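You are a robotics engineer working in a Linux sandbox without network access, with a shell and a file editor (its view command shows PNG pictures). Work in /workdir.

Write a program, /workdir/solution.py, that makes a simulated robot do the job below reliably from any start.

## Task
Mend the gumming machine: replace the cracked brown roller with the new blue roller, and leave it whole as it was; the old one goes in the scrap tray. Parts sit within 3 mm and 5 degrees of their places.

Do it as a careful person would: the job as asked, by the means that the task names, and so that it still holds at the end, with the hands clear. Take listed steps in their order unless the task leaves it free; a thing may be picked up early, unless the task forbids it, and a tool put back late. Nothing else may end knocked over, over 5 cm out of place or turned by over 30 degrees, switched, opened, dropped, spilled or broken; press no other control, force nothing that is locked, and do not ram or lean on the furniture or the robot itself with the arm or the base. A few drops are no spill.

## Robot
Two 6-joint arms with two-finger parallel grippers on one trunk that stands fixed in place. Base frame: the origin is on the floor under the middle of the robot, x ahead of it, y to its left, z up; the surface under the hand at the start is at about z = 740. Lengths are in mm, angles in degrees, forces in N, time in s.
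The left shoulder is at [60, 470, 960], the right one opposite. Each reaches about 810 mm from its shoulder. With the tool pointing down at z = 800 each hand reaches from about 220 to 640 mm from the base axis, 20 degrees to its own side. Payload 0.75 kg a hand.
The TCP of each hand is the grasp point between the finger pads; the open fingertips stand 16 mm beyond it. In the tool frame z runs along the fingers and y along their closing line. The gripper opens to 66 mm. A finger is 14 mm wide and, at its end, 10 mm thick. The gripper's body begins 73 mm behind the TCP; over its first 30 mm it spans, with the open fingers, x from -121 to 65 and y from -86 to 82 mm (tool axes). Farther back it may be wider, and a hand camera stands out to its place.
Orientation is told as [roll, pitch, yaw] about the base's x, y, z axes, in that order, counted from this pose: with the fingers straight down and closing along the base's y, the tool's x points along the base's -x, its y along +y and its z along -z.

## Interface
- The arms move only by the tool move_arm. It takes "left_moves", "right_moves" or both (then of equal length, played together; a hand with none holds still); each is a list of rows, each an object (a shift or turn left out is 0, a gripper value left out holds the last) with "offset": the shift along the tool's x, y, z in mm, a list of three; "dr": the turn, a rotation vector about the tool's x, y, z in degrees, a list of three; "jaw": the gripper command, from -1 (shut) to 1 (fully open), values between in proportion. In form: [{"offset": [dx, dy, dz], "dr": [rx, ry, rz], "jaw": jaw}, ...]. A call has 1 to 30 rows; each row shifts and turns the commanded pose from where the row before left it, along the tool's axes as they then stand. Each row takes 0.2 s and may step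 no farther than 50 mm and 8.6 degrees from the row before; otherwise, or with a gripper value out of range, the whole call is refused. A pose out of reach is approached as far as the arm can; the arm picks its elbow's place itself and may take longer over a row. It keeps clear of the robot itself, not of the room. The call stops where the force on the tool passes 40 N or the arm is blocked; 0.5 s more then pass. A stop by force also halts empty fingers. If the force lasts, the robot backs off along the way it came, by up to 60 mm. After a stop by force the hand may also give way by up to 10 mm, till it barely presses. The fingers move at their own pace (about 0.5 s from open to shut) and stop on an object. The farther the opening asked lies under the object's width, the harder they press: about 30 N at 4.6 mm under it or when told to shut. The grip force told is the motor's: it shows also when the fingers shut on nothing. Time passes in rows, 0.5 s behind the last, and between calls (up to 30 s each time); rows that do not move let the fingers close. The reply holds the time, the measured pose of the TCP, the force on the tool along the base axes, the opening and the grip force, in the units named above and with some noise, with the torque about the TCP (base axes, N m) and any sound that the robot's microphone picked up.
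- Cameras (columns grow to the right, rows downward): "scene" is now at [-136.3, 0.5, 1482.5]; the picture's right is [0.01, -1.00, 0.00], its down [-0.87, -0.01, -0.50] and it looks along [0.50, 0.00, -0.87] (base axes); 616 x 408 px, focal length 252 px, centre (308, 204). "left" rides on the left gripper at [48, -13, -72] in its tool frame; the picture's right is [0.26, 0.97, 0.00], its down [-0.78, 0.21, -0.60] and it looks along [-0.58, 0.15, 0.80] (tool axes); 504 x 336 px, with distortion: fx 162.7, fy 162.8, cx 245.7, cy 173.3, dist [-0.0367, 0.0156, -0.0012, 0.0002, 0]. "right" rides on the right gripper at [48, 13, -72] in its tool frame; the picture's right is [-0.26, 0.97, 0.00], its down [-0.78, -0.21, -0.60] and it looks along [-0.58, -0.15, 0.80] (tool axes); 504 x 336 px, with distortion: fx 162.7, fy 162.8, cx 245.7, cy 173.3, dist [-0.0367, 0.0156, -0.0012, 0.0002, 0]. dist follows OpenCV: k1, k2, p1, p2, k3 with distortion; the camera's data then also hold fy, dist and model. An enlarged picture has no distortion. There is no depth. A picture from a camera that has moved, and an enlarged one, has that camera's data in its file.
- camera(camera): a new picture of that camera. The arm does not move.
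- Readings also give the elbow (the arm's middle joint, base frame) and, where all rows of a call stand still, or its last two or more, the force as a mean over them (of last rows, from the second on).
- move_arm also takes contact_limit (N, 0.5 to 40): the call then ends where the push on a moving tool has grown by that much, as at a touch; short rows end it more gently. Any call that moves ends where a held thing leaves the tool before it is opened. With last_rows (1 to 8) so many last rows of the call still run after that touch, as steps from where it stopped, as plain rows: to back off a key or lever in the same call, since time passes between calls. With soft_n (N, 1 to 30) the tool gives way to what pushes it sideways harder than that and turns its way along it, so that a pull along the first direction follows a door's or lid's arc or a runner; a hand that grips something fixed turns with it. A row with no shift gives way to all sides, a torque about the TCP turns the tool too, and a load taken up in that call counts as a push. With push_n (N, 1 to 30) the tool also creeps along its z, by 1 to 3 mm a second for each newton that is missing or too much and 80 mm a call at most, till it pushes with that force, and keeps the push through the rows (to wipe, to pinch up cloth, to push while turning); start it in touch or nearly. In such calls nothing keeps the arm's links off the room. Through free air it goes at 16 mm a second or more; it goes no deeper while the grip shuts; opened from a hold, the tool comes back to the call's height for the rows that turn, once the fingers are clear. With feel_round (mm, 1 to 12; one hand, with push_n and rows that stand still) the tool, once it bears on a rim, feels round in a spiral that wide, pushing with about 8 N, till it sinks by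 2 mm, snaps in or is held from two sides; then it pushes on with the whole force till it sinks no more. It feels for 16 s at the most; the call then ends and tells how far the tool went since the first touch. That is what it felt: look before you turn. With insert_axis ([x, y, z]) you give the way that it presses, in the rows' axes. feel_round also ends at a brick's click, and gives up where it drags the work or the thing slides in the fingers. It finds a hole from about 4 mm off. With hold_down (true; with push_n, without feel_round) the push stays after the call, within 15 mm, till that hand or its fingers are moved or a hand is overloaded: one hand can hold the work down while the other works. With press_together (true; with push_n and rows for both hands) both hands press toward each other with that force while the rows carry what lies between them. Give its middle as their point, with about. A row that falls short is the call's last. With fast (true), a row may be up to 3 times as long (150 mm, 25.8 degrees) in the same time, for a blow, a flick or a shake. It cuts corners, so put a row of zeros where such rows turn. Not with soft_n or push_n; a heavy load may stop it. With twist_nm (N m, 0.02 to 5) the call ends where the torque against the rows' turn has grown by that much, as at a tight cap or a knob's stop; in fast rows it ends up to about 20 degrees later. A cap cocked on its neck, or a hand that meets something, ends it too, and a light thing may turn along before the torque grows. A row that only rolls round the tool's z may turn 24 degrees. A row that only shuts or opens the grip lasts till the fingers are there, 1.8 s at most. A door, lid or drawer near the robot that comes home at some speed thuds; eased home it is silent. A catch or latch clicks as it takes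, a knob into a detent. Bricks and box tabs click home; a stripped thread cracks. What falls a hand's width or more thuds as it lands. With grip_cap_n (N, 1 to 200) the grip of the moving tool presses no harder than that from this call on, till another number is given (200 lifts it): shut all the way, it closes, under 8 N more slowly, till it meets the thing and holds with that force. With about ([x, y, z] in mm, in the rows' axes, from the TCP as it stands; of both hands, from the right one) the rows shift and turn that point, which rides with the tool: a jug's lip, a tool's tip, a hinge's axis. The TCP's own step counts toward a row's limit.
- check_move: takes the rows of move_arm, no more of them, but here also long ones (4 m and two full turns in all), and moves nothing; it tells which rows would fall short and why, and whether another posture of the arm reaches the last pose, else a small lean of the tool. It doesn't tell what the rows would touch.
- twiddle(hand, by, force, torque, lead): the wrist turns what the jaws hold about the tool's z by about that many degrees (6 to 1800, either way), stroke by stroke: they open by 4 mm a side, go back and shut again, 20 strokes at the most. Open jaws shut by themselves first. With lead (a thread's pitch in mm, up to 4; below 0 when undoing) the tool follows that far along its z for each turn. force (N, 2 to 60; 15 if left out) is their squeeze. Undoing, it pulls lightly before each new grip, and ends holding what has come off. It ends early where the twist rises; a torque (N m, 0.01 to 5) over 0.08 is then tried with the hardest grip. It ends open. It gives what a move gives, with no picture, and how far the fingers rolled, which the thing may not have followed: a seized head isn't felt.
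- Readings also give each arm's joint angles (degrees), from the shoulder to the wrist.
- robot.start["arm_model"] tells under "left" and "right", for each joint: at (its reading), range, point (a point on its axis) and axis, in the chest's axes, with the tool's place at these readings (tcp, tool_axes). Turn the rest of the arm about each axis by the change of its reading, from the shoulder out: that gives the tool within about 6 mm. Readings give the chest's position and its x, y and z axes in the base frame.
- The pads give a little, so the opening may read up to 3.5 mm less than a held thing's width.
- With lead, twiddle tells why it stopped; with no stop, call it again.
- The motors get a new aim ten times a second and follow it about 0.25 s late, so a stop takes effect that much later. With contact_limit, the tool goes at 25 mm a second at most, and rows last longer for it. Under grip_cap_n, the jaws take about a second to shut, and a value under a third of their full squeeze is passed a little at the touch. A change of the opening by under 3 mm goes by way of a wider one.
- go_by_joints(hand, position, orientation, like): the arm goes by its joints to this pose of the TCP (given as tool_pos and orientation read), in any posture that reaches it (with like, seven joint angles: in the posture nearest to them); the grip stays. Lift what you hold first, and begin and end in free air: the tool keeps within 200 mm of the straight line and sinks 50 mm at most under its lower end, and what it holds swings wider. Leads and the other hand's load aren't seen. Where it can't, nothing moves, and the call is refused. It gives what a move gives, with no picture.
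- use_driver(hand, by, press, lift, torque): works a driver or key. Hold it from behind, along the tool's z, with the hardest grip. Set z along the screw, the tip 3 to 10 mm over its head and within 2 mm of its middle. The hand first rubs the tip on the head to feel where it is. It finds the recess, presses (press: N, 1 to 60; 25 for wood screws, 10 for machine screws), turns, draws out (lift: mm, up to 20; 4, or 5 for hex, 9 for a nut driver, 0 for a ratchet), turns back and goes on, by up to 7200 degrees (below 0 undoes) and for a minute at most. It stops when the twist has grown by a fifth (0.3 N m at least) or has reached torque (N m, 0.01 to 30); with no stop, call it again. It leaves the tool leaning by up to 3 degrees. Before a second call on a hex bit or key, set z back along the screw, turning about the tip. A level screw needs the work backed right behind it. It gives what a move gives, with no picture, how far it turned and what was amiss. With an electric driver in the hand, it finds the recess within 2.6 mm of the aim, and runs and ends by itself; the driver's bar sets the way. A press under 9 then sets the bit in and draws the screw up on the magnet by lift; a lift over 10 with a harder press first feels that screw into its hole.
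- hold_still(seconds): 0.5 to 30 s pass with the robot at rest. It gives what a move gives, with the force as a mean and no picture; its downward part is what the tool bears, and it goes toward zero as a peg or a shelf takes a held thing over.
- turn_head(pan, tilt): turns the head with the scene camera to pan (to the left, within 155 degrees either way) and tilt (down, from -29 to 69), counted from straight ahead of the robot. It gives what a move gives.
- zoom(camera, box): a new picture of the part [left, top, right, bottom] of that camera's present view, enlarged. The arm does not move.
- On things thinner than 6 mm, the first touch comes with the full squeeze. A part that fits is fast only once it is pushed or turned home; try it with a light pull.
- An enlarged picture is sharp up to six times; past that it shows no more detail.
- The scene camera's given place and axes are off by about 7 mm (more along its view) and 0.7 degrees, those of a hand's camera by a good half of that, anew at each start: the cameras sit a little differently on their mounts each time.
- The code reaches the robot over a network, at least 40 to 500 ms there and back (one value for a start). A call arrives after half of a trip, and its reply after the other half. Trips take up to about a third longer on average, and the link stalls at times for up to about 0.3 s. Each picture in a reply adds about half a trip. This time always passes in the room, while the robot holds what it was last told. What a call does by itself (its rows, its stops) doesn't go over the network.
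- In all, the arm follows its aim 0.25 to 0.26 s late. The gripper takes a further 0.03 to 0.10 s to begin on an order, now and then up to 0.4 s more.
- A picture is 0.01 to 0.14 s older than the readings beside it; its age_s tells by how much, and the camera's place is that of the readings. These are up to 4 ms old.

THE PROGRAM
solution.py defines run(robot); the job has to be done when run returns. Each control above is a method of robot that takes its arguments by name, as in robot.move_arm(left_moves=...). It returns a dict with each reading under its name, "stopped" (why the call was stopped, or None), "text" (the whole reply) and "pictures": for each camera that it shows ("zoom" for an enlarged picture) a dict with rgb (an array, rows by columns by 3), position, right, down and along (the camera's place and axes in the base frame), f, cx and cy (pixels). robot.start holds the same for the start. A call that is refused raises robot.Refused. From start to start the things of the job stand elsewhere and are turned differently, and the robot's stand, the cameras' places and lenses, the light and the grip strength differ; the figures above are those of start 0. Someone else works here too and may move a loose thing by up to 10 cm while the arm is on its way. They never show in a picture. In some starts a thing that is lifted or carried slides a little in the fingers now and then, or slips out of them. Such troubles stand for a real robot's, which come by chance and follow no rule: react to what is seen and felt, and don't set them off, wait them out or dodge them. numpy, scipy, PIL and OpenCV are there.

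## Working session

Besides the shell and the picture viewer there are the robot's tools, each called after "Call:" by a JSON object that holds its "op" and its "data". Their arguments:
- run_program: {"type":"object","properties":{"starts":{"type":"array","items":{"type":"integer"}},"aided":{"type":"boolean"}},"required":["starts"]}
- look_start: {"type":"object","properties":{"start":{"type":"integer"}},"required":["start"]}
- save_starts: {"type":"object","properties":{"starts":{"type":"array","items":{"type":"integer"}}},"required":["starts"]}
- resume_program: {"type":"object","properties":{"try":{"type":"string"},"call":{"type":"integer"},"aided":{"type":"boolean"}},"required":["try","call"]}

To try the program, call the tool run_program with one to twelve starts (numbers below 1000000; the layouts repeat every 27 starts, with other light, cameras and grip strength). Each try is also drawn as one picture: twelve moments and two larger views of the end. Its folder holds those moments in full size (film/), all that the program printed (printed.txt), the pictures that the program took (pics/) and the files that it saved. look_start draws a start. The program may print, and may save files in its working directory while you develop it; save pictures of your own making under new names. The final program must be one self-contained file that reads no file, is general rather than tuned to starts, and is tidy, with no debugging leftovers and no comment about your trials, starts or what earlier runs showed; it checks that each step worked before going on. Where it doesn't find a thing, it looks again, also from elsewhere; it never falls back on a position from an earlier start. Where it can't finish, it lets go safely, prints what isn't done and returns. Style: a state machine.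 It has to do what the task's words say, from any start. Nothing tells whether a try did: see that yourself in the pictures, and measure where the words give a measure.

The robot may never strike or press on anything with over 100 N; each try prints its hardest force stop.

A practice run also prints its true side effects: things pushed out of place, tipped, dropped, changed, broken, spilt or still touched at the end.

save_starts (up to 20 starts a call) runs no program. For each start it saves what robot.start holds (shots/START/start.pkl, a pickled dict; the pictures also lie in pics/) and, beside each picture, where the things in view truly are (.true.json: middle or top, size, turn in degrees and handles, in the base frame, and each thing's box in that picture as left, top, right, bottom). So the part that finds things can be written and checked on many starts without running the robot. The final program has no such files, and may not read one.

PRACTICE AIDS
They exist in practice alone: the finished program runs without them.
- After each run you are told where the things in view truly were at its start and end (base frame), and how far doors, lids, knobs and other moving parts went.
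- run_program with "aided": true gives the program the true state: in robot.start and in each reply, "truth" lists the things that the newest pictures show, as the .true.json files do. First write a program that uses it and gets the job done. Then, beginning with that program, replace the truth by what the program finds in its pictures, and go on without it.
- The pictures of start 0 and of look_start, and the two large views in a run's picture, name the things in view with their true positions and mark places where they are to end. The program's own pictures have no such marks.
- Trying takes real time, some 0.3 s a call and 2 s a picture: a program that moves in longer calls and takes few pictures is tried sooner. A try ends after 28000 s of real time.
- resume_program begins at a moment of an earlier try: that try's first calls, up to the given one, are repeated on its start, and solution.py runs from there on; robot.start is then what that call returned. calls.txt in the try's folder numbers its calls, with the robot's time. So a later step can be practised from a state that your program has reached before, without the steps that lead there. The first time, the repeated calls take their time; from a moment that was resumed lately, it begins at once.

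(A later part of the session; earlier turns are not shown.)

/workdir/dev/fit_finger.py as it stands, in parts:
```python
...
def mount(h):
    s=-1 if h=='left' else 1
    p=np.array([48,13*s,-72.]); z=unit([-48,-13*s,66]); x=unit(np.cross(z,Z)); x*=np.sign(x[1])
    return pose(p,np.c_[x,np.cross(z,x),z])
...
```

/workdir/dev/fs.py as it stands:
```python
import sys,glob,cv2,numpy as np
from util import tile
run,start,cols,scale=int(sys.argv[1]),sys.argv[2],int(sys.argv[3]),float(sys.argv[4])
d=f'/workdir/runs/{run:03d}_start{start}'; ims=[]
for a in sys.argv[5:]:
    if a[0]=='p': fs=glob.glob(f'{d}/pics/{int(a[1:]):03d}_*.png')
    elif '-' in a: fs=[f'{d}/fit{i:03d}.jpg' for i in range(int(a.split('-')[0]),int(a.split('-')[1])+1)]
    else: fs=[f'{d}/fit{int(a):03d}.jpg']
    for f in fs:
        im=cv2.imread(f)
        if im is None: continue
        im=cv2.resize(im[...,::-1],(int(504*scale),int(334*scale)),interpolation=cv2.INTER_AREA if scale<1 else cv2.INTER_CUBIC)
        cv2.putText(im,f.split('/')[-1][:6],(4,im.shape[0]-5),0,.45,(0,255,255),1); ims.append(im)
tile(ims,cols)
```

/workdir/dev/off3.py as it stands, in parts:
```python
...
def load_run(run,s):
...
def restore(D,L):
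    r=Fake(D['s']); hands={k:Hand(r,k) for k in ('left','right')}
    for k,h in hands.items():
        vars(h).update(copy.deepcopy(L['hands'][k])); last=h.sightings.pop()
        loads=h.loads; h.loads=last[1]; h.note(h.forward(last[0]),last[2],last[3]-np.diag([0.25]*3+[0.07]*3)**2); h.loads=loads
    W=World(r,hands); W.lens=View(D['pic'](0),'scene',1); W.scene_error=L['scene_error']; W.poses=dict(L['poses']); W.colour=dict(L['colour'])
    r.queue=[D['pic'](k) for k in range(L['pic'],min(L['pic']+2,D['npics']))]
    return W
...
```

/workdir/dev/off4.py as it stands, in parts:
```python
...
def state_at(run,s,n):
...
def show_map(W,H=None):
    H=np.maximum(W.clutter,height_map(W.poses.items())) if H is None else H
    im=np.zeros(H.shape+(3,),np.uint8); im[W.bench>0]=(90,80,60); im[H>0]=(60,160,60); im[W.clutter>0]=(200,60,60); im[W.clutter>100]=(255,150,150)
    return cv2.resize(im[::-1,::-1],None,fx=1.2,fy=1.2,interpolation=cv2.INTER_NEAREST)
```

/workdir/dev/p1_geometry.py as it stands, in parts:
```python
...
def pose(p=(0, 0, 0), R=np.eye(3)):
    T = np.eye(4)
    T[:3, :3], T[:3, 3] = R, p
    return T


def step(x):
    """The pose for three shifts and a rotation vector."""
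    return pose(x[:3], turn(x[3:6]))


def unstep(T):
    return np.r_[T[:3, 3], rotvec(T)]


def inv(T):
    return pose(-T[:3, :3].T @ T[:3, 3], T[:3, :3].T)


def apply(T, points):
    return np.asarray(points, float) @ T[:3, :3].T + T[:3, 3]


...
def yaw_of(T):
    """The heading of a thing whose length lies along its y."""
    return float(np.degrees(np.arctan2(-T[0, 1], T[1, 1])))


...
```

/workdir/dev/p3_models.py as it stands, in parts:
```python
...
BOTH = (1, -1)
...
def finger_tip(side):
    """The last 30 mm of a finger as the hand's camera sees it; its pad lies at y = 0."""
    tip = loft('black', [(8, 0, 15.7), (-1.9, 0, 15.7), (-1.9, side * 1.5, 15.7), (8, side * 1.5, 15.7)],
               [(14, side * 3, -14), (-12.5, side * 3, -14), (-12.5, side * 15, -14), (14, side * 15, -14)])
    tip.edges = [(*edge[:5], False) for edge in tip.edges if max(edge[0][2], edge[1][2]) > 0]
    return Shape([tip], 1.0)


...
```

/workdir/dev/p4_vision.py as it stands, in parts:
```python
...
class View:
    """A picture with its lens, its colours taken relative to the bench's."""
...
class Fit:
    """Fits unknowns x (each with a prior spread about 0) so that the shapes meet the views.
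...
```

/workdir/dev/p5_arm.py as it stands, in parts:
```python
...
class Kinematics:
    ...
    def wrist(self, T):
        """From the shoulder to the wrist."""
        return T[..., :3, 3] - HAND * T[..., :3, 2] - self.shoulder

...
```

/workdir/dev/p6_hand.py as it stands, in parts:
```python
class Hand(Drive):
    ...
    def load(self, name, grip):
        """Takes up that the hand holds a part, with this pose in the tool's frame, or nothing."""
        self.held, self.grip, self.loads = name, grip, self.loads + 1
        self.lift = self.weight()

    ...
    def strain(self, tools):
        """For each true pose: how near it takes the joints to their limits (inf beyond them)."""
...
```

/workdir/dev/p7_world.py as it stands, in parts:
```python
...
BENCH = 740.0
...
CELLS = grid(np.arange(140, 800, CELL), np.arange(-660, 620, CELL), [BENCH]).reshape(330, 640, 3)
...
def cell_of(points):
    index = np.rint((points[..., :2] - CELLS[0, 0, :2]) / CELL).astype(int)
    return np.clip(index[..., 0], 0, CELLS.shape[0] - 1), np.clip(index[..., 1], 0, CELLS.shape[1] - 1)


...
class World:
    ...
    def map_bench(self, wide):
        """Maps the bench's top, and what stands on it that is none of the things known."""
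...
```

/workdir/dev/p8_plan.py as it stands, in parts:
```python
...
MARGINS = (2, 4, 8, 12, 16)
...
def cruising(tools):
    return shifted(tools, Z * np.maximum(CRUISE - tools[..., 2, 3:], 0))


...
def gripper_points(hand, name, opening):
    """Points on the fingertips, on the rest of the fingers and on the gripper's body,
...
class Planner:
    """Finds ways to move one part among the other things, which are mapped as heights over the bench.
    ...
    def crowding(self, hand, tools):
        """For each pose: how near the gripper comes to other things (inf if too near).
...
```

View /workdir/runs/025_start113/film.png

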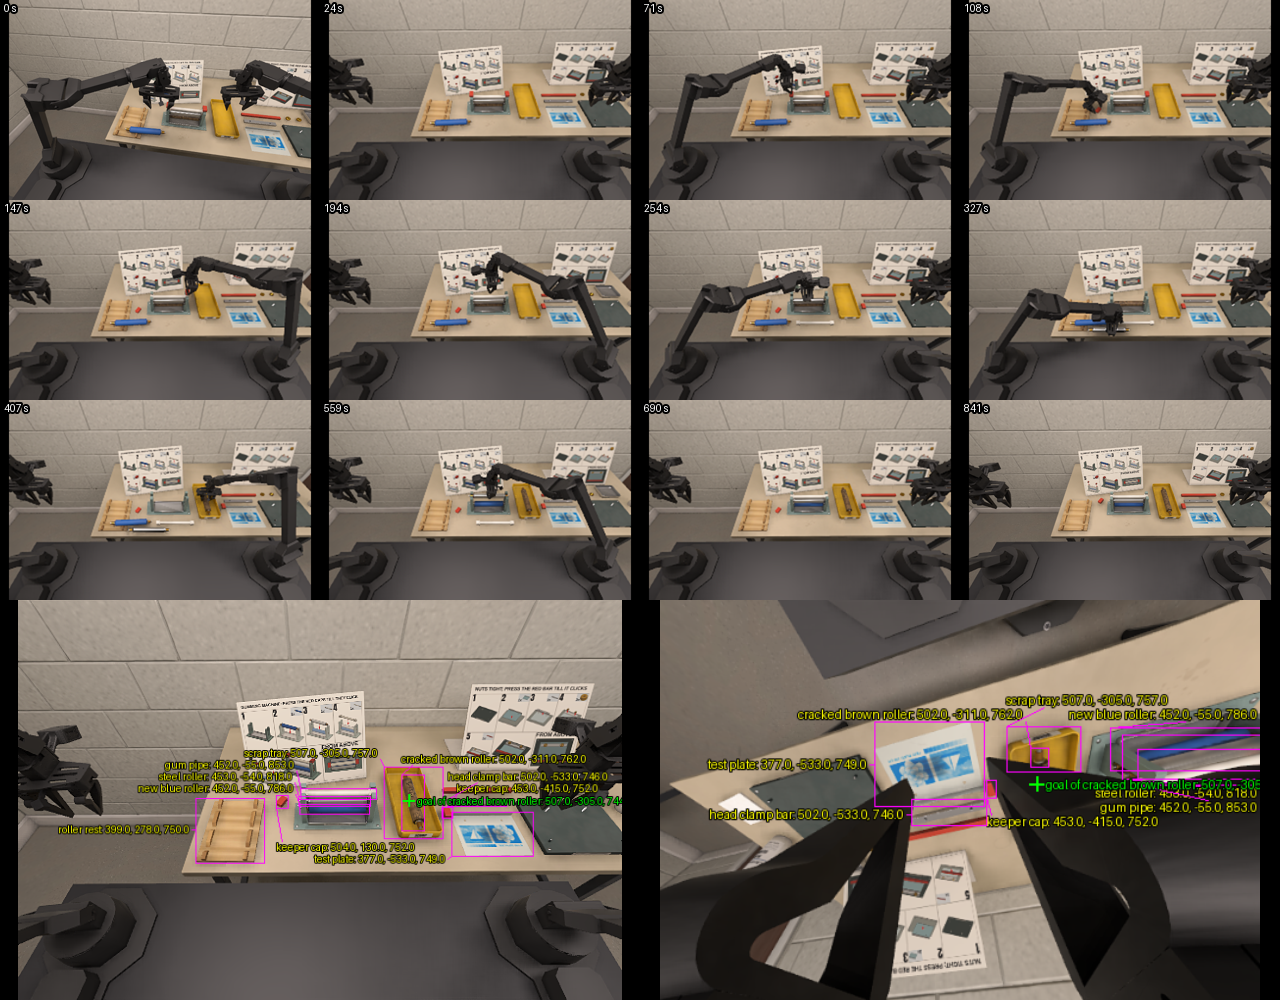

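```bash
cd /workdir/dev; cat > a62.py <<'E'
exec(open('a48.py').read().split("if __name__")[0])
D,W=state_at(25,113,479); W.map_bench(D['wide']); M=inv(W.poses['machine'])
im=np.clip(D['wide'].rgb*[200,185,165],0,255).astype(np.uint8)
mp=show_map(W)
im=cv2.resize(im,None,fx=mp.shape[1]/im.shape[1],fy=mp.shape[1]/im.shape[1],interpolation=cv2.INTER_CUBIC)
cv2.imwrite('../pics/a.png',np.vstack([im,mp])[...,::-1])
i,j=np.nonzero(W.clutter>100); c=apply(M,CELLS[i,j]); print(c[np.abs(c[:,1]-184)<60].min(0))
for tight in (False,True):
    P=Planner(W,'left cap',{},None,tight)
    print(tight,np.isfinite(P.taking).sum((1,2)),np.isfinite(P.finishing).sum(1))
    h=W.hands['left']; tools=W.poses['left cap']@P.grips
    ok=(tools[:,2,2]<-0.6); print('down',ok.sum(),'wrist',(np.linalg.norm(h.wrist(tools[ok]),axis=-1)<620).sum(),'strain',np.isfinite(h.strain(tools[ok])).sum(),'cruise',np.isfinite(h.strain(cruising(tools[ok]))).sum(),'crowd',np.isfinite(P.crowding(h,tools[ok])).sum())
    for t in tools[ok][:34]:
        rooms=[]
        for points,raised in zip(gripper_points(h,'left cap',P.opening),(4,0,0)):
            placed=apply(t,points)+Z*raised
            rooms.append(np.minimum(placed[...,2:]-BENCH-P.widened[cell_of(placed)],MARGINS).max(1).min())
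        if not tight: print('%.0f'%yaw_of(t),t[:3,2].round(2).tolist(),'%.0f'%np.linalg.norm(h.wrist(t)),'%.1f'%h.strain(t[None])[0],np.round(rooms,1))
E
python a62.py; cat p5_arm.py
```

```text
[105.7 124.   -0. ]
False [0 0] [11  4]
down 30 wrist 30 strain 22 cruise 21 crowd 0
60 [-0.36, -0.62, -0.69] 551 0.1 [  16.  -229.2 -272. ]
-120 [0.36, 0.62, -0.69] 593 inf [  16.    12.  -123.9]
60 [-0.28, -0.49, -0.83] 545 0.0 [  16.  -220.9 -240.9]
-120 [0.28, 0.49, -0.83] 579 inf [ 16.   16.  -92.8]
60 [-0.21, -0.37, -0.91] 544 0.0 [  16.  -199.7 -217.9]
-120 [0.21, 0.37, -0.91] 569 0.7 [ 16.   16.  -69.8]
60 [-0.14, -0.24, -0.96] 544 0.0 [  16.  -193.6 -195.9]
-120 [0.14, 0.24, -0.96] 561 0.3 [ 16.   16.  -47.8]
60 [-0.07, -0.12, -0.99] 546 0.0 [  16.     4.  -177.6]
-120 [0.07, 0.12, -0.99] 555 0.1 [ 16.   16.  -33.4]
60 [0.0, 0.0, -1.0] 549 0.0 [  16.    16.  -160.8]
-120 [0.0, 0.0, -1.0] 550 0.0 [ 16.   16.  -20.8]
60 [0.07, 0.12, -0.99] 554 0.1 [  16.    16.  -150.1]
-120 [-0.07, -0.12, -0.99] 546 0.0 [ 16.   12.  -96.2]
60 [0.14, 0.24, -0.96] 560 0.2 [  16.    16.  -137.3]
-120 [-0.14, -0.24, -0.96] 544 0.0 [  16.     4.  -176.7]
60 [0.19, 0.34, -0.92] 566 0.4 [  16.    16.  -123.9]
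-120 [-0.19, -0.34, -0.92] 543 0.0 [  16.  -197.8 -182.7]
60 [0.25, 0.43, -0.87] 573 0.7 [  16.    16.  -109.1]
-120 [-0.25, -0.43, -0.87] 544 0.0 [  16.  -203.1 -189.7]
60 [0.3, 0.52, -0.8] 581 inf [ 16.   16.  -76.6]
-120 [-0.3, -0.52, -0.8] 546 0.0 [  16.  -209.3 -197.7]
60 [0.35, 0.6, -0.72] 589 inf [ 16.   16.  -88.6]
-120 [-0.35, -0.6, -0.72] 549 0.1 [  16.  -227.7 -220.8]
60 [0.35, 0.6, -0.72] 593 inf [ 11.    8.  -95.1]
-120 [0.4, 0.69, -0.6] 605 inf [   7.4    4.  -151.9]
-120 [0.36, 0.62, -0.69] 596 inf [   7.5    8.  -133.1]
-120 [-0.35, -0.6, -0.72] 551 0.1 [  11.  -234.2 -227.3]
60 [-0.4, -0.69, -0.6] 558 inf [   7.4 -244.7 -300.1]
60 [-0.36, -0.62, -0.69] 552 0.1 [   7.5 -239.2 -282.1]
True [0 0] [55 25]
down 152 wrist 138 strain 84 cruise 84 crowd 6


# ---------------------------------------------------------------- arms

UPPER_ARM, FOREARM, HAND = np.array([59.55, 0, 300]), 300.0, 199.7
POINTING_DOWN = np.diag([-1.0, 1, -1])
STICTION = np.array([0.33, 0.68, 0.52, 0.14, 0.2, 0.33])    # half the band in which each joint stays put
SAG = np.array([0, 0.35, 0.15, 0, 0, 0])                    # where the middle of that band lies
JOLT = np.array([0.1, 0.11, 0.13, 0.16, 0.18, 0.16])        # how far off a joint comes to rest when it has moved
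STIFFNESS = np.array([67, 195, 225, 50, 75, 10])            # N m per radian
LEVER = np.array([1, 1, 1, 0.8, 1.2, 1.6])                  # what a degree about each of the tool's axes counts, in mm


class Setback(Exception):
    """A step didn't work."""


class Kinematics:
    """How an arm's six joint angles and its tool's pose go together."""

    def __init__(self, side):
        self.sign = 1 if side == 'right' else -1
        self.shoulder = np.array([60.0, -470 * self.sign, 960])

    def forward(self, q):
        s = self.sign
        upper = turn(Z * s * q[0]) @ turn(Y * q[1])
        fore = upper @ turn(Y * q[2])
        R = fore @ turn(Z * s * q[3]) @ turn(Y * q[4]) @ turn(Z * s * q[5])
        return pose(self.shoulder + upper @ UPPER_ARM + FOREARM * fore[:, 2] + HAND * R[:, 2], R)

    def wrist(self, T):
        """From the shoulder to the wrist."""
        return T[..., :3, 3] - HAND * T[..., :3, 2] - self.shoulder

    def joints(self, T):
        """The joint angles for a pose, or for each of many."""
        (x, y, z), upper = np.moveaxis(self.wrist(T), -1, 0), np.linalg.norm(UPPER_ARM)
        bend = np.arccos(np.clip((x * x + y * y + z * z - upper ** 2 - FOREARM ** 2) / (2 * upper * FOREARM), -1, 1))
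        lift = np.arctan2(np.hypot(x, y), z) - np.arctan2(FOREARM * np.sin(bend), upper + FOREARM * np.cos(bend))
        waist, crank = np.arctan2(y, x), np.arctan2(UPPER_ARM[0], UPPER_ARM[2])
        cw, sw, cf, sf = np.cos(waist), np.sin(waist), np.cos(lift + bend), np.sin(lift + bend)
        fore = np.array([[cw * cf, sw * cf, -sf], [-sw, cw, 0 * cw], [cw * sf, sw * sf, cf]])
        M = np.einsum('ij...,...jk->ik...', fore, T[..., :3, :3])
        roll, spin = np.arctan2(M[1, 2], M[0, 2]), np.arctan2(M[2, 1], -M[2, 0])
        pitch, s = np.arccos(np.clip(M[2, 2], -1, 1)), self.sign
        return np.degrees(np.stack([s * waist, lift - crank, bend + crank, s * roll, pitch, s * spin], -1))

    def within_reach(self, T, reach=600.0):
        w = self.wrist(T)
        return shifted(T, -unit(w) * max(0.0, np.linalg.norm(w) - reach))

    def give(self, q):
        """How many degrees each joint yields to a newton along the vertical."""
        rises = np.array([self.forward(q + d)[2, 3] - self.forward(q)[2, 3] for d in np.eye(6) * 0.1])
        return np.degrees(rises / np.radians(0.1) / 1000 / STIFFNESS)


def rows_for(A, B, shift, angle):
    change = unstep(inv(A) @ B)
    return int(np.ceil(max(np.linalg.norm(change[:3]) / shift, np.linalg.norm(change[3:]) / angle, 0.01)))


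def between(A, B, share):
    return pose(A[:3, 3] + share * (B[:3, 3] - A[:3, 3]), A[:3, :3] @ turn(share * rotvec(inv(A) @ B)))


class Drive(Kinematics):
    """Moves one arm to poses as its motors read them, making up for the friction of its joints and for its load."""

    def __init__(self, robot, side):
        super().__init__(side)
        self.robot, self.side, self.heard = robot, side, []
        self.take(robot.start)
        self.aim, self.heading, self.sag, self.band = self.read, np.zeros(6), SAG.copy(), STICTION.copy()
        self.lift = 0.0

    def take(self, reply):
        side = self.side
        R = Rotation.from_euler('xyz', reply[side + '_orientation'], degrees=True).as_matrix()
        self.read = pose(reply[side + '_tool_pos'], R @ POINTING_DOWN)
        self.opening = reply[side + '_opening']
        if reply.get('heard'):
            self.heard.append(str(reply['heard']))

    def has_heard(self, sound):
        return any(sound in heard for heard in self.heard)

    def send(self, aims, opening=None):
        """Plays aims, one to a row where the step allows it."""
        steps, last = [], self.aim
        for aim in aims:
            count = rows_for(last, aim, 48, 8.3)
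            steps += [between(last, aim, (i + 1) / count) for i in range(count)]
            last = aim
        for first in range(0, len(steps), 30):
            rows = []
            for aim in steps[first:first + 30]:
                change = unstep(inv(self.aim) @ aim)
                rows.append({'offset': change[:3].tolist(), 'dr': change[3:].tolist()})
                if opening is not None:
                    rows[-1]['jaw'] = float(np.clip(opening / 33 - 1, -1, 1))
                self.aim = aim
            reply = self.robot.move_arm(**{self.side + '_moves': rows})
            self.take(reply)
            if reply['stopped']:
                self.aim, self.heading = self.read, np.zeros(6)
                raise Setback(reply['stopped'])

    def offset(self, q):
        """How far beyond these joint angles the motors must aim to get there."""
        return self.heading * self.band - self.sag + (self.lift * self.give(q) if self.lift else 0)

    def aim_for(self, q):
        return self.within_reach(self.forward(q + self.offset(q)), 603.5)

    def learn(self, moved, gain):
        """Takes up what the joints that were driven have fallen short by."""
        q = self.joints(self.read)
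        miss = np.clip((q + self.offset(q) - self.joints(self.aim)) * moved, -1, 1)
        self.sag = self.sag + gain * miss
        self.band = np.clip(self.band - 0.12 * miss * self.heading, 0.5 * STICTION, 1.7 * STICTION)

    def run(self, path, pace=35.0, opening=None):
        """Goes through free air along straight lines through the poses, by so many mm a row."""
        q, last, aims = self.joints(self.read), self.read, []
        for goal in path:
            count = rows_for(last, goal, pace, pace / 5.5)
            for i in range(count):
                ahead = self.joints(self.within_reach(between(last, goal, (i + 1) / count)))
                moves = np.abs(ahead - q) > JOLT
                self.heading, q = np.where(moves, np.sign(ahead - q), self.heading), np.where(moves, ahead, q)
                aims.append(self.aim_for(q))
            last = goal
        self.send(aims, opening)
        self.learn(np.abs(self.heading) == 1, 0.5)

    def miss(self, goal):
        return unstep(inv(self.read) @ goal) * LEVER

    def nudge(self, goal, share=0.7, gain=0.2):
        """One small move toward a pose close by, with those joints alone that are worth moving."""
        q, miss = self.joints(self.read), self.miss(goal)
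        slope = np.array([unstep(inv(self.read) @ self.forward(q + d)) for d in np.eye(6) * 0.1]).T
        slope = slope * 10 * LEVER[:, None]
        noise = np.sum(slope ** 2, 0) * JOLT ** 2
        best, change = np.inf, np.zeros(6)
        for moved in itertools.product((0, 1), repeat=6):
            if any(moved):
                tried = np.linalg.lstsq(slope * moved, miss, rcond=None)[0]
                cost = np.sum((miss - slope @ tried) ** 2) + noise @ moved
                if cost < best:
                    best, change = cost, tried * moved
        self.heading = np.where(change != 0, np.sign(change), 0.5 * np.sign(self.heading))
        self.send([self.aim_for(q + share * change)] * 2)
        self.learn(change != 0, gain)

    def settle(self, goal, within=1.2, tries=4):
        """Closes in on a pose."""
        for _ in range(tries):
            if np.linalg.norm(self.miss(goal)) < within:
                break
            self.nudge(goal)

    def relax(self, opening=None):
        """Lets the motors aim where the arm is, so that it presses on nothing."""
        self.heading = np.zeros(6)
        self.send([self.aim_for(self.joints(self.read))] * 2, opening)
```

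View /workdir/pics/a.png

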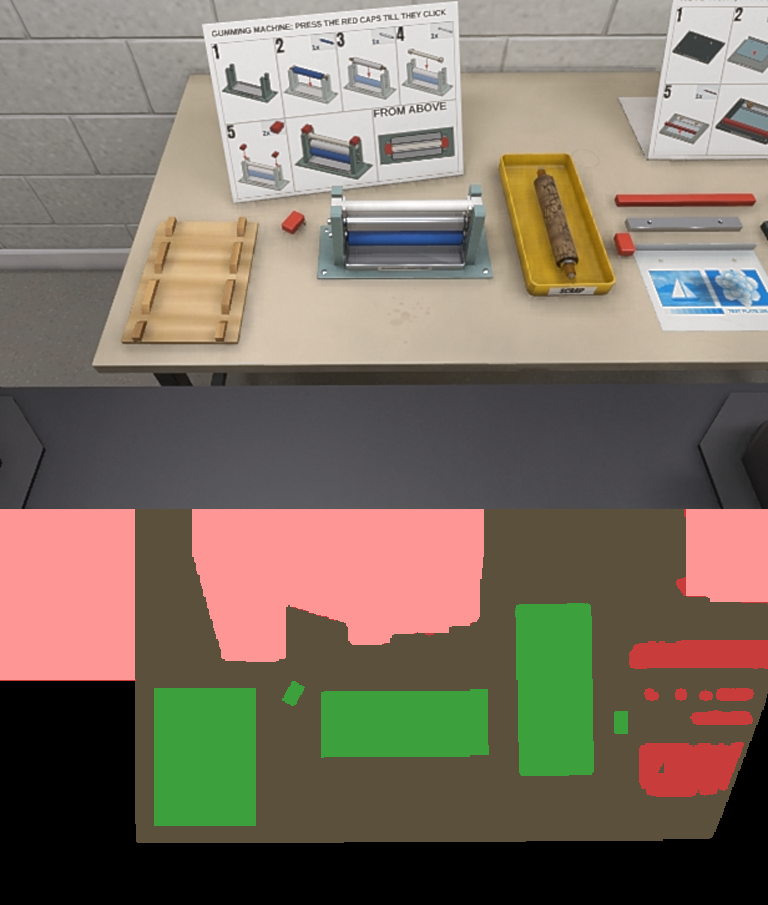

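```bash
cd /workdir/dev; python - <<'E'
import json,glob
for s in range(27):
    f=glob.glob(f'/workdir/shots/{s}/pics/*scene*.true.json')
    T=json.load(open(f[0]))
    T=T if isinstance(T,list) else T.get('things',T)
    if s==0: print([t for t in T if 'leaflet' in t['name']]); print([t['name'] for t in T])
    m=[t for t in T if t['name']=='steel roller']
    print(s,m and m[0].get('centre'),[(t.get('centre'),t['size'],t['yaw'],t.get('tilt')) for t in T if 'leaflet' in t['name']])
E
```

```text
[]
['new blue roller', 'steel roller', 'gum pipe', 'keeper cap', 'keeper cap', 'cracked brown roller', 'scrap', 'roller rest', 'scrap tray']
0 [552.0, -155.0, 819.0] []
1 [452.0, 45.0, 819.0] []
2 [452.0, -55.0, 819.0] [([747.0, 54.0, 873.0], [420.0, 193.0, 265.0], -86.0, 0)]
3 [452.0, -105.0, 819.0] [([750.0, -160.0, 873.0], [420.0, 193.0, 265.0], -98.0, 0)]
4 [452.0, -55.0, 819.0] [([741.0, 43.0, 873.0], [420.0, 193.0, 265.0], -80.0, 0)]
5 [452.0, -55.0, 819.0] [([688.0, 50.0, 873.0], [420.0, 193.0, 265.0], -81.0, 0)]
6 [452.0, -5.0, 819.0] []
7 [452.0, -55.0, 819.0] [([731.0, 33.0, 873.0], [420.0, 193.0, 265.0], -89.0, 0)]
8 [452.0, 45.0, 819.0] []
9 [452.0, -55.0, 819.0] [([756.0, 42.0, 873.0], [420.0, 193.0, 265.0], -92.0, 0)]
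10 [452.0, -5.0, 819.0] [([695.0, 55.0, 873.0], [420.0, 193.0, 265.0], -92.0, 0)]
11 [452.0, -55.0, 819.0] []
12 [452.0, -55.0, 819.0] [([724.0, -113.0, 873.0], [420.0, 193.0, 265.0], -88.0, 0)]
13 [452.0, -105.0, 819.0] []
14 [452.0, -5.0, 819.0] []
15 [452.0, -155.0, 819.0] []
16 [452.0, -105.0, 819.0] []
17 [402.0, -5.0, 819.0] [([710.0, 47.0, 873.0], [420.0, 193.0, 265.0], -81.0, 0)]
18 [452.0, -5.0, 819.0] []
19 [452.0, -105.0, 819.0] []Traceback (most recent call last):
  File "<stdin>", line 4, in <module>
IndexError: list index out of range
```

```bash
cd /workdir/dev; awk '$1<=152' ../runs/025_start115/log.txt | grep -v " pose " | cut -c1-190 | awk '$1<18 || $1>=55' | awk '!/creep|nudge/ || (n++<45)' | head -90; cat p6_hand.py
```

```text
0 PREPARE 
6   fit [0] machine sc 0.77 rig0.68/49 bro0.69/60 ste0.69/62 mac0.88/295 pip0.71/113 lef0.53/40 bra0.00/5 x [-7.3 -1.7  3.5  0.5 -0.6 -0.3]  1.8s
6 CALIBRATE 
8   fit [1] 1 sc 0.93 10.95/41 -10.95/41 x [ 0.3 -2.5 -0.2  0.1 -0.  -0.2]  0.2s
9   fit [2] machine sc 0.65 rig0.62/19 bro0.37/6 ste0.38/9 mac0.69/137 pip0.70/37 lef0.64/25 bra0.14/4 x [ 0.5  0.1  0.3 -0.5 -0.1 -0.4]  1.2s
12   fit [3] 1 sc 0.50 10.48/47 -10.55/45 x [-3.   0.1  5.7  0.  -0.  -0. ]  0.3s
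13   fit [4] machine sc 0.74 rig0.80/23 bro0.37/5 ste0.50/8 mac0.74/131 pip0.85/37 lef0.78/19 bra0.25/4 x [ 0.5  0.6  0.6 -0.3 -0.3 -0.9]  1.3s
14 SURVEY 
16   fit [5] tray sc 0.63 tra0.64/185 x [ 4.7 -7.6 -0.6] err[-0.4 -0.7  0.1] 0.4s
17   fit [6] rest sc 0.86 res0.87/430 x [ 3.9 -4.6 -0.1]  0.6s
55   fit [29] left cap sc 0.80 lef0.83/47 x [-0.5 -1.7  0.5] err[-1.2  1.   0.   0.7] 0.2s
55 CHOOSE 
55  move right cap right cost 1.4 take [   0.  -103.1  152.2   89.7   -0.     8. ] put [ -10.  -343.1   30.2   90.    -0.     8. ] 8.8s
55 REACH ('right cap', 'right')
58     nudge [   0.4 -103.1  217.5] miss [ 0.4 -0.1 -4.6 -0.6  0.3  0.1] lift 0.0 op 58.0
59     nudge [  -0.2 -103.1  219.4] miss [-0.2 -0.1 -2.7 -0.5  0.2  0. ] lift 0.0 op 58.0
60   fit [30] machine sc 0.78 rig0.95/39 res0.84/91 bro0.73/10 ste0.50/29 mac0.79/145 pip0.73/58 x [ 0.8 -0.4 -0.4  0.2  0.  -0.1]  1.7s
62   fit [31] machine sc 0.82 rig0.95/47 res0.87/91 bro0.78/8 ste0.65/20 mac0.79/155 pip0.83/58 bra0.39/3 x [-0.2 -0.9 -0.3  0.1  0.  -0.1]  1.5s
62 GRASP ('right cap', 'right')
65     nudge [  -0.  -104.   156.7] miss [ 0.  -0.9 -0.5 -0.2 -0.4 -0.3] lift 0.0 op 58.0
66     creep [   0.2 -102.4  155.2] miss [ 0.3  0.7  3.   0.2 -0.4 -0.1] lift 0.0 op 58.0
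67     creep [   0.2 -101.7  154.1] miss [ 0.3  1.4  1.9  0.3 -0.3 -0.1] lift -1.0 op 58.0
68     creep [  -0.2 -101.9  153.7] miss [-0.1  1.2  1.5  0.2 -0.2  0. ] lift -1.2 op 58.0
69     creep [  -0.2 -101.9  153.6] miss [-0.1  1.2  1.4  0.2 -0.2  0. ] lift -1.1 op 58.1
70     creep [  -0.1 -101.8  153.6] miss [-0.   1.3  1.4  0.2 -0.2  0. ] lift -1.1 op 58.1
71     creep [  -0.3 -101.9  153.7] miss [-0.2  1.2  1.5  0.2 -0.2  0. ] lift -1.0 op 58.1
72     creep [  -0.3 -101.8  153.7] miss [-0.2  1.3  1.5  0.2 -0.2  0. ] lift -1.0 op 58.1
73     creep [  -0.3 -101.8  153.7] miss [-0.2  1.3  1.5  0.1 -0.2  0. ] lift -1.0 op 57.9
74     creep [  -0.2 -101.8  153.7] miss [-0.1  1.3  1.5  0.1 -0.3  0. ] lift -1.0 op 57.9
75     creep [  -0.2 -101.8  153.7] miss [-0.1  1.3  1.5  0.1 -0.3  0. ] lift -1.0 op 57.9
76     creep [  -0.2 -101.8  153.7] miss [-0.1  1.3  1.5  0.1 -0.3  0.1] lift -1.0 op 57.9
77     creep [  -0.2 -101.9  153.7] miss [-0.1  1.2  1.5  0.1 -0.2 -0.1] lift -1.0 op 58.0
78     creep [  -0.2 -102.   153.7] miss [-0.1  1.1  1.5  0.1 -0.2 -0.2] lift -1.0 op 57.9
79     creep [  -0.2 -102.   153.7] miss [-0.1  1.1  1.5  0.1 -0.3 -0.1] lift -1.0 op 58.0
80     creep [  -0.2 -102.   153.7] miss [-0.1  1.1  1.5  0.1 -0.3 -0.1] lift -1.0 op 58.0
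81     creep [  -0.2 -101.9  153.7] miss [-0.1  1.2  1.5  0.1 -0.3 -0.1] lift -1.1 op 58.0
82     creep [  -0.2 -102.   153.7] miss [-0.1  1.1  1.5  0.1 -0.3 -0.1] lift -1.1 op 58.0
83     creep [  -0.2 -101.9  153.7] miss [-0.1  1.2  1.5  0.1 -0.3 -0.1] lift -1.1 op 58.0
84     creep [  -0.2 -101.9  153.7] miss [-0.1  1.2  1.5  0.1 -0.3 -0.1] lift -1.1 op 58.0
85     creep [  -0.2 -101.9  153.7] miss [-0.1  1.2  1.5  0.1 -0.3 -0.1] lift -1.1 op 58.0
86     creep [  -0.2 -101.9  153.7] miss [-0.1  1.2  1.5  0.1 -0.3 -0.1] lift -1.1 op 58.0
87     creep [  -0.2 -101.9  153.7] miss [-0.1  1.2  1.5  0.1 -0.3 -0.1] lift -1.1 op 58.0
88     creep [  -0.2 -101.9  153.7] miss [-0.1  1.2  1.5  0.1 -0.3 -0.1] lift -1.1 op 58.0
89     creep [  -0.2 -101.9  153.7] miss [-0.1  1.2  1.5  0.1 -0.3 -0.1] lift -1.1 op 58.0
90     creep [  -0.2 -101.9  153.7] miss [-0.1  1.2  1.5  0.1 -0.3 -0.1] lift -1.1 op 58.0
91     creep [  -0.2 -101.9  153.7] miss [-0.1  1.2  1.5  0.1 -0.3 -0.1] lift -1.1 op 58.0
92     creep [  -0.2 -101.9  153.7] miss [-0.1  1.2  1.5  0.1 -0.3 -0.1] lift -1.1 op 58.0
93     creep [  -0.3 -101.8  153.7] miss [-0.2  1.3  1.5 -0.2 -0.3 -0.1] lift -1.1 op 57.9
94     creep [  -0.3 -101.8  153.7] miss [-0.2  1.3  1.5 -0.3 -0.3 -0.1] lift -1.0 op 57.9
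95     creep [  -0.3 -101.8  153.7] miss [-0.2  1.3  1.5 -0.3 -0.3 -0.1] lift -1.0 op 57.9
96     creep [  -0.3 -101.8  153.7] miss [-0.2  1.3  1.5 -0.3 -0.3 -0.1] lift -1.0 op 57.9
97     creep [  -0.2 -101.8  153.7] miss [-0.1  1.3  1.5 -0.3 -0.3 -0.1] lift -1.0 op 57.9
98     creep [  -0.2 -101.8  153.6] miss [-0.1  1.3  1.4 -0.4 -0.2 -0.1] lift -1.0 op 58.0
99     creep [  -0.1 -101.8  153.6] miss [-0.   1.3  1.4 -0.5 -0.2 -0.1] lift -1.0 op 58.0
100     creep [  -0.2 -101.8  153.6] miss [-0.1  1.3  1.4 -0.5 -0.2 -0.1] lift -0.9 op 58.0
101     creep [  -0.2 -101.8  153.6] miss [-0.1  1.3  1.4 -0.5 -0.2 -0.1] lift -0.9 op 58.0
102     creep [  -0.1 -101.8  153.6] miss [-0.   1.3  1.4 -0.5 -0.2 -0.1] lift -0.9 op 58.0
103     creep [  -0.2 -101.8  153.5] miss [-0.1  1.3  1.4 -0.5 -0.1 -0. ] lift -0.9 op 58.5
104     creep [   0.  -101.7  153.5] miss [ 0.1  1.4  1.4 -0.8  0.   0.1] lift -0.9 op 58.5
105     creep [   0.2 -101.9  153.7] miss [0.2 1.3 1.7 0.  0.5 0.1] lift -0.9 op 58.5
106     creep [   0.4 -102.2  153.5] miss [0.4 1.  1.5 0.  0.5 0.1] lift -1.0 op 58.2
107     creep [   0.4 -102.2  153.6] miss [0.4 1.  1.5 0.  0.4 0.1] lift -0.9 op 58.3
146 SETBACK the right cap isn't between the fingers
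146 RECOVER ('right cap', 'right')
150 SURVEY 
152   fit [32] tray sc 0.72 tra0.74/74 x [-0.  0.  0.] err[-0.3 -0.3  0.2] 0.4s
152   fit [33] rest sc 0.81 res0.82/132 x [-0.   0.1  0. ]  0.5s
152   fit [34] blue roller sc 0.63 blu0.69/21 bra0.65/8 x [ 0.  0. -0.] err[-0.7  0.7 -0.1 -0.3] 0.5s
152   fit [35] left cap sc 0.52 lef0.62/10 x [-0.1 -0.3 -0. ] err[-1.3  0.7  0.   0.7] 0.3s
152 CHOOSE 
152  move right cap right cost 1.4 take [   0.  -103.1  152.2   89.7   -0.     8. ] put [ -10.  -343.1   30.2   90.    -0.     8. ] 8.0s
152 REACH ('right cap', 'right')


class Hand(Drive):
    """An arm with what its camera has shown of where the fingers truly are."""

    # Spreads of the joints' zero errors, of the tool's shift and turn on the wrist and of the shoulder's place,
    FAULTS = np.array([2, 2.5, 3.5, 5, 3.5, 3.5, 2, 2, 2.5, 0.6, 0.6, 0.6, 7, 7, 3])
    LOCAL = np.diag([1.2, 1.2, 1.2, 0.3, 0.3, 0.3]) ** 2      # and of what these leave unexplained.

    def __init__(self, robot, side):
        super().__init__(robot, side)
        self.lens = View(robot.start['pictures'][side], side, 1)
        self.mount = self.told_mount = inv(self.read) @ self.lens.told
        self.held, self.grip, self.loads, self.calibrated = None, None, 0, False
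        self.faults, self.sightings = np.zeros(len(self.FAULTS)), []
        typical = pose((430, -self.sign * 150, 900), POINTING_DOWN)
        self.note(typical, typical, np.diag([10, 10, 10, 30, 30, 30]) ** 2.0)

    def load(self, name, grip):
        """Takes up that the hand holds a part, with this pose in the tool's frame, or nothing."""
        self.held, self.grip, self.loads = name, grip, self.loads + 1
        self.lift = self.weight()

    def weight(self):
        return PARTS[self.held].weight if self.held else 0.0

    def holds(self, name, grip):
        """Whether the shut fingers stand as far apart as a part is wide at a grip."""
        return abs(self.opening + 1 - width_at(name, grip)) < 4.5

    def let_go(self, opening):
        self.lift = 0.0
        self.relax()
        self.send([self.aim], opening)
        self.load(None, None)

    def pictured(self, picture):
        """A picture's camera data tell how the motors read when it was taken."""
        self.read = View(picture, self.side, 1).told @ inv(self.told_mount)

    def modelled(self, q, faults):
        x = faults * self.FAULTS
        return shifted(self.forward(q + x[:6]) @ step(x[6:12]), x[12:])

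    def slopes(self, q):
        base = self.modelled(q, self.faults)
        return np.array([gap(base, self.modelled(q, self.faults + d)) for d in np.eye(len(self.faults)) * 0.01]).T * 100

    def likeness(self, q, load):
        """How far the unexplained error at these joint angles goes with that at each sighting."""
        apart = np.sum((np.array([s[0] for s in self.sightings]) - q) ** 2, 1)
        same = np.array([s[1] == load for s in self.sightings])
        return np.exp(-apart / 1250) * (0.8 + 0.2 * same) + 0.15 * np.exp(-apart / 18) * same

    def note(self, read, true, scatter):
        """Takes up that the tool was seen at the true pose while the motors read the other."""
        self.sightings = self.sightings[:1] + self.sightings[1:][-29:]
        self.sightings.append((self.joints(read), self.loads, true, scatter + np.diag([0.25] * 3 + [0.07] * 3) ** 2))
        rest = np.kron([self.likeness(*s[:2]) for s in self.sightings], self.LOCAL)
        rest += linalg.block_diag(*[s[3] for s in self.sightings])
        for _ in range(3 if len(self.sightings) < 5 else 1):
            self.table = np.vstack([self.slopes(s[0]) for s in self.sightings])
            misses = np.concatenate([gap(self.modelled(s[0], self.faults), s[2]) for s in self.sightings])
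            self.inverse = np.linalg.inv(self.table @ self.table.T + rest)
            self.weights = self.inverse @ (misses + self.table @ self.faults)
            self.faults = self.table.T @ self.weights

    def truly(self, q):
        local = self.LOCAL @ (self.likeness(q, self.loads) @ self.weights.reshape(-1, 6))
        return bridged(self.modelled(q, self.faults), local)

    @property
    def tool(self):
        return self.truly(self.joints(self.read))

    def doubt(self):
        """The scatter of the tool's true pose."""
        q = self.joints(self.read)
        slopes = self.slopes(q)
        link = slopes @ self.table.T + np.kron(self.likeness(q, self.loads), self.LOCAL)
        return slopes @ slopes.T + 1.15 * self.LOCAL - link @ self.inverse @ link.T

    def joints_for(self, true):
        """The readings at which the tool truly has a pose, or comes nearest to it."""
        x = self.faults * self.FAULTS
        goal = true
        for _ in range(3):
            bare = shifted(goal, -x[12:]) @ inv(step(x[6:12]))
            q = self.joints(self.within_reach(bare, 604)) - x[:6]
            goal = bridged(true, gap(self.truly(q), self.modelled(q, self.faults)))
        return q

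    def as_read(self, true):
        return self.forward(self.joints_for(true))

    def strain(self, tools):
        """For each true pose: how near it takes the joints to their limits (inf beyond them)."""
        x = self.faults * self.FAULTS
        bare = shifted(tools, -x[12:]) @ inv(step(x[6:12]))
        _, shoulder, elbow, roll, pitch, spin = np.moveaxis(self.joints(bare) - x[:6], -1, 0)
        beyond = (np.linalg.norm(self.wrist(bare), axis=-1) > 601) | (elbow < 30) | (elbow > 160) | (shoulder > 67.5)
        beyond |= (pitch < 20) | (pitch > 120) | (np.abs(roll) > 100) | (np.abs(spin) > 165)
        near = 3 * ramp(elbow, 58, 30) ** 2 + 2 * ramp(pitch, 40, 20) + ramp(np.abs(spin), 120, 165)
        return np.where(beyond, np.inf, near)

    def go(self, *path, pace=35.0, opening=None):
        """Moves the true tool along straight lines through the poses."""
        reads, last = [], self.tool
        for goal in path:
            count = rows_for(last, goal, 70, 25)
            reads += [self.as_read(between(last, goal, (i + 1) / count)) for i in range(count)]
            last = goal
        self.run(reads, pace, opening)

    def go_exactly(self, goal, within=1.2, tries=4):
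        if np.linalg.norm(self.miss(self.as_read(goal))) > 4:
            self.go(goal, pace=10)
        self.settle(self.as_read(goal), within, tries)

    def swing(self, start, goal):
        """The poses from one pose to another, turning about the vertical the way round that the wrist allows."""
        change, M = self.joints(goal) - self.joints(start), goal[:3, :3] @ start[:3, :3].T
        near = self.sign * (change[0] - change[5])
        yaw = near + wrap(np.degrees(np.arctan2(M[1, 0] - M[0, 1], M[0, 0] + M[1, 1])) - near)
        unturned = pose(goal[:3, 3], turn(Z * -yaw) @ goal[:3, :3])
        shares = np.linspace(0, 1, 2 + int(abs(yaw) // 20))[1:]
        return [bridged(between(start, unturned, share), np.r_[0, 0, 0, Z * yaw * share]) for share in shares]

    def creep(self, goal, most, stride=6.0, until=None):
        """Goes straight up or down to a pose in strides. Against what resists it leans along the vertical alone,
        by `most` newtons at the most. Tells whether it got there, or heard the sound `until`."""
        way, push = np.sign(goal[2, 3] - self.tool[2, 3]), 0.0
        try:
            for _ in range(80):
                left = (goal[2, 3] - self.tool[2, 3]) * way
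                if left < 1 or until and self.has_heard(until):
                    return True
                if push > most:
                    break
                ahead = shifted(goal, -Z * way * max(left - stride, 0))
                self.lift = self.weight() + way * push
                self.nudge(self.as_read(ahead), 0.9, 0)
                short = (ahead[2, 3] - self.tool[2, 3]) * way
                push = push * (0.6 if short < 0.4 * stride else 1) + np.clip(0.4 * (short - 0.1 * stride), -3, 2.5)
            return False
        finally:
            self.lift = self.weight()

    def draw_up(self, goal):
        """Lifts straight up. If the load jams, the arm eases off and begins anew. Tells whether it got there."""
        for most in (8, 10, 12, 16):
            if self.creep(goal, most):
                return True
            self.relax()
        return False
```

```bash
cd /workdir/dev; python fs.py 25 115 2 1.6 1 3; grep -h -E "^[0-9]+   fit \[[0-9]+\] 1 sc" ../runs/0{19,20,21,22,23,24,25}_start*/log.txt | sed -E 's/.* sc ([0-9.]+) .* x \[(.*)\].*/\1 \2/' | sort -n | awk 'NR<=16 || NR%12==0'
```

```text
0.50 -3.   0.1  5.7  0.  -0.  -0. 
0.53 -7.1 -0.1  3.5 -0.  -0.   0. 
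0.62 -0.8  4.7 -2.4  0.  -0.   0. 
0.65 -2.5 -4.5 -5.4  0.1 -0.  -0.1
0.66 -2.9 -4.4  0.7 -0.  -0.   0.1
0.67  0.9  3.  -8.4  0.1 -0.  -0.1
0.69 -0.6  1.5 -0.6  0.1 -0.  -0. 
0.70  1.1 -0.  -6.3  0.  -0.  -0. 
0.71 -3.9  3.2 -2.8  0.1 -0.  -0.2
0.74  7.9  1.4 -6.5 -0.1 -0.   0.1
0.78  2.8 -1.8 -1.7 -0.1 -0.   0.1
0.78 -3.8  0.7  6.2 -0.2 -0.   0.2
0.78 -5.9  0.   4.2  0.  -0.  -0.1
0.79  1.9  1.3 -2.9  0.   0.   0. 
0.79  2.3 -2.2 -1.6 -0.  -0.   0.1
0.79 -3.  -0.9 -0.8  0.1 -0.  -0.2
0.81 -5.   0.3  0.8  0.  -0.  -0.1
0.84  1.8  3.8 -0.8 -0.1 -0.   0.2
0.87  3.4  3.8 -1.2  0.1 -0.  -0.1
0.89  1.2  0.  -2.3  0.2  0.  -0.3
0.90 -1.4 -0.2  4.  -0.1 -0.1  0.1
0.92  1.8 -2.7 -2.1 -0.1  0.   0.1
0.92 -3.6 -1.5  3.3 -0.1 -0.1  0.1
0.93  1.3 -1.4  4.   0.1 -0.1 -0.1
0.93  1.8 -2.7 -2.1 -0.1  0.   0.1
0.93 -0.6  0.3  1.1  0.1  0.  -0.2
0.93 -2.3  1.2  0.1 -0.  -0.  -0. 
```

View /workdir/pics/sheet.png

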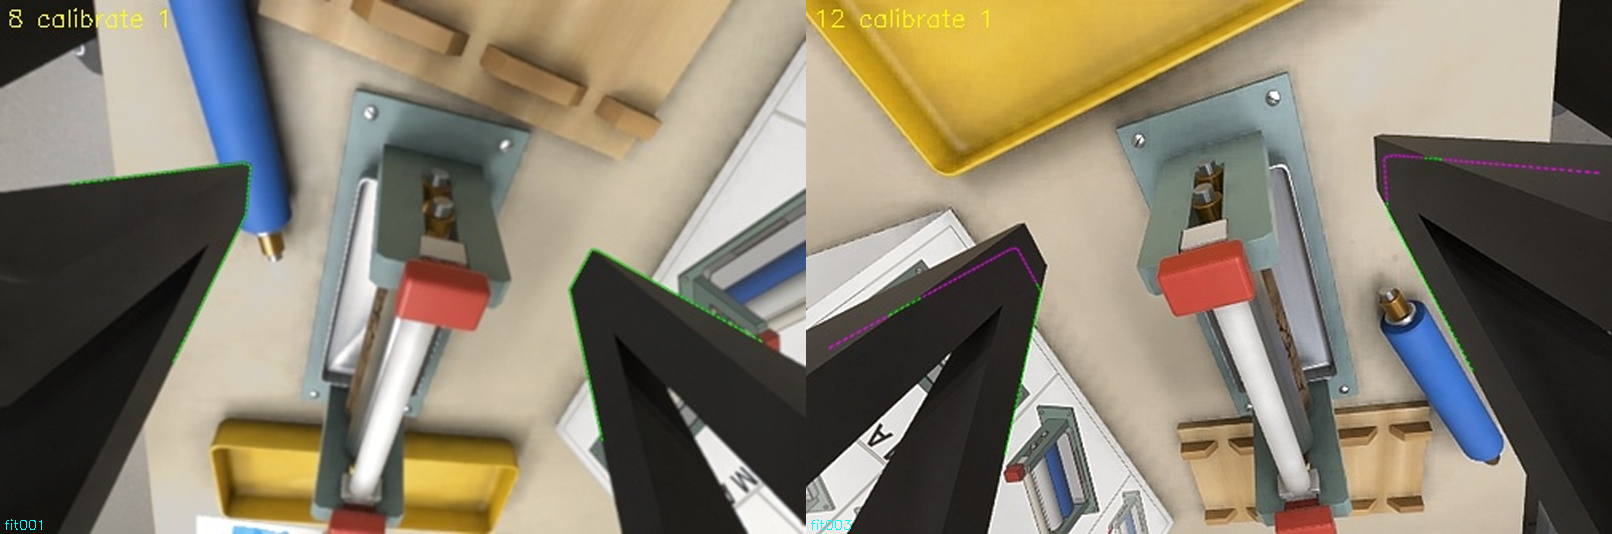

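```bash
cd /workdir/dev; cat > a63.py <<'E'
exec(open('off4.py').read())
import sys,os
out=[]
dirs=sorted(d for r in (22,23,24,25) for d in glob.glob(f'/workdir/runs/{r:03d}_start*'))[int(sys.argv[1])::2]
for d in dirs:
    run,s=int(d.split('/')[-1][:3]),int(d.split('start')[-1])
    try: D=load_run(run,s)
    except Exception as e: continue
    for L in [L for L in D['looks'] if L['state']=='calibrate']:
        W=restore(D,L); h=W.hands[L['side']]; p=D['pic'](L['pic']-1)
        view=View(p,h.side,W.colour[h.side])
        tips={str(side):finger_tip(side) for side in BOTH}
        frames={str(side):pose(Y*side*h.opening/2) for side in BOTH}
        out.append((run,s,h.side,p,W.colour[h.side],h.opening,h.told_mount,unstep(h.mount@inv(h.told_mount))))
pickle.dump(out,open(f'/tmp/mounts{sys.argv[1]}.pkl','wb')); print(len(out))
E
python a63.py 0 & python a63.py 1; wait
cat > a64.py <<'E'
exec(open('off4.py').read())
import sys
for run,s,side,p,col,op,told,was in pickle.load(open(f'/tmp/mounts{sys.argv[1]}.pkl','rb')):
    view=View(p,side,col); tips={str(k):finger_tip(k) for k in BOTH}; frames={str(k):pose(Y*k*op/2) for k in BOTH}
    fits=[Fit([view],tips,list(tips),lambda x:{side:step(x)@told,**frames},[w,w,w,.2,.2,.2],True,seed) for seed,w in enumerate((4,4,6,6,8,8))]
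    b=max(fits,key=lambda f:f.score); x=(b.u*b.spread)[:3]
    if b.score<0.85 or min(f.score for f in fits)<b.score-0.05 or np.abs(x-was[:3]).max()>0.5: print(run,s,side,' '.join('%.2f'%f.score for f in fits),x,'was',was[:3],flush=True)
E
python a64.py 0 > /tmp/o0 & python a64.py 1 >/tmp/o1; wait; cat /tmp/o0 /tmp/o1
```

```text
44
44
22 46 right 0.83 0.83 0.83 0.83 0.83 0.83 [-3.2 -2.7  5.8] was [-3.2 -2.7  5.7]
23 63 right 0.84 0.84 0.84 0.84 0.85 0.85 [-1.5  0.8 -0.1] was [-1.5  0.8 -0.1]
23 65 right 0.84 0.84 0.84 0.84 0.84 0.84 [ 5.4 -1.  -6.5] was [ 5.3 -1.  -6.5]
24 108 right 0.71 0.71 0.72 0.72 0.72 0.72 [-3.9  3.2 -2.8] was [-3.9  3.2 -2.8]
24 70 right 0.84 0.84 0.84 0.84 0.84 0.84 [ 1.8  3.8 -0.8] was [ 1.8  3.8 -0.8]
24 72 left 0.80 0.80 0.80 0.80 0.80 0.80 [-5.6  0.2  4.2] was [-5.6  0.2  4.1]
24 96 right 0.62 0.62 0.63 0.63 0.63 0.63 [-0.8  4.8 -2.4] was [-0.8  4.7 -2.4]
25 113 right 0.78 0.77 0.77 0.77 0.77 0.77 [-3.8  0.7  6.2] was [-3.8  0.7  6.2]
25 115 right 0.50 0.51 0.51 0.51 0.51 0.51 [-2.9  0.   6.3] was [-3.   0.1  5.7]
22 40 right 0.81 0.81 0.81 0.81 0.81 0.81 [-5.   0.3  0.8] was [-5.   0.3  0.8]
22 43 right 0.81 0.81 0.81 0.81 0.81 0.81 [-6.3 -5.   6.7] was [-6.3 -5.   6.6]
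22 45 left 0.79 0.79 0.79 0.79 0.79 0.79 [-5.   3.4  2.1] was [-5.   3.4  2.1]
22 45 right 0.53 0.53 0.53 0.53 0.53 0.53 [-7.1 -0.1  3.5] was [-7.1 -0.1  3.5]
22 54 right 0.69 0.69 0.69 0.69 0.69 0.69 [-0.6  1.5 -0.6] was [-0.6  1.5 -0.6]
23 56 right 0.83 0.83 0.83 0.83 0.83 0.83 [ 9.2 -0.3 -5.5] was [ 9.2 -0.3 -5.4]
23 58 right 0.82 0.82 0.82 0.82 0.82 0.82 [-0.5 -1.6 -2.1] was [-0.5 -1.6 -2.1]
23 62 left 0.78 0.78 0.78 0.77 0.78 0.78 [-5.9  0.   4.2] was [-5.9  0.   4.2]
24 69 right 0.81 0.81 0.81 0.81 0.81 0.81 [ 0.1 -2.9 -1.1] was [ 0.1 -2.9 -1.1]
24 71 right 0.79 0.79 0.79 0.79 0.79 0.79 [ 2.3 -2.2 -1.6] was [ 2.3 -2.2 -1.6]
24 73 right 0.79 0.79 0.79 0.79 0.79 0.79 [-3.  -0.9 -0.8] was [-3.  -0.9 -0.8]
24 87 right 0.67 0.67 0.67 0.67 0.67 0.67 [ 0.9  3.  -8.4] was [ 0.9  3.  -8.4]
25 116 right 0.84 0.84 0.85 0.85 0.85 0.85 [ 2.4 -4.1 -5.9] was [ 2.4 -4.1 -5.9]
```

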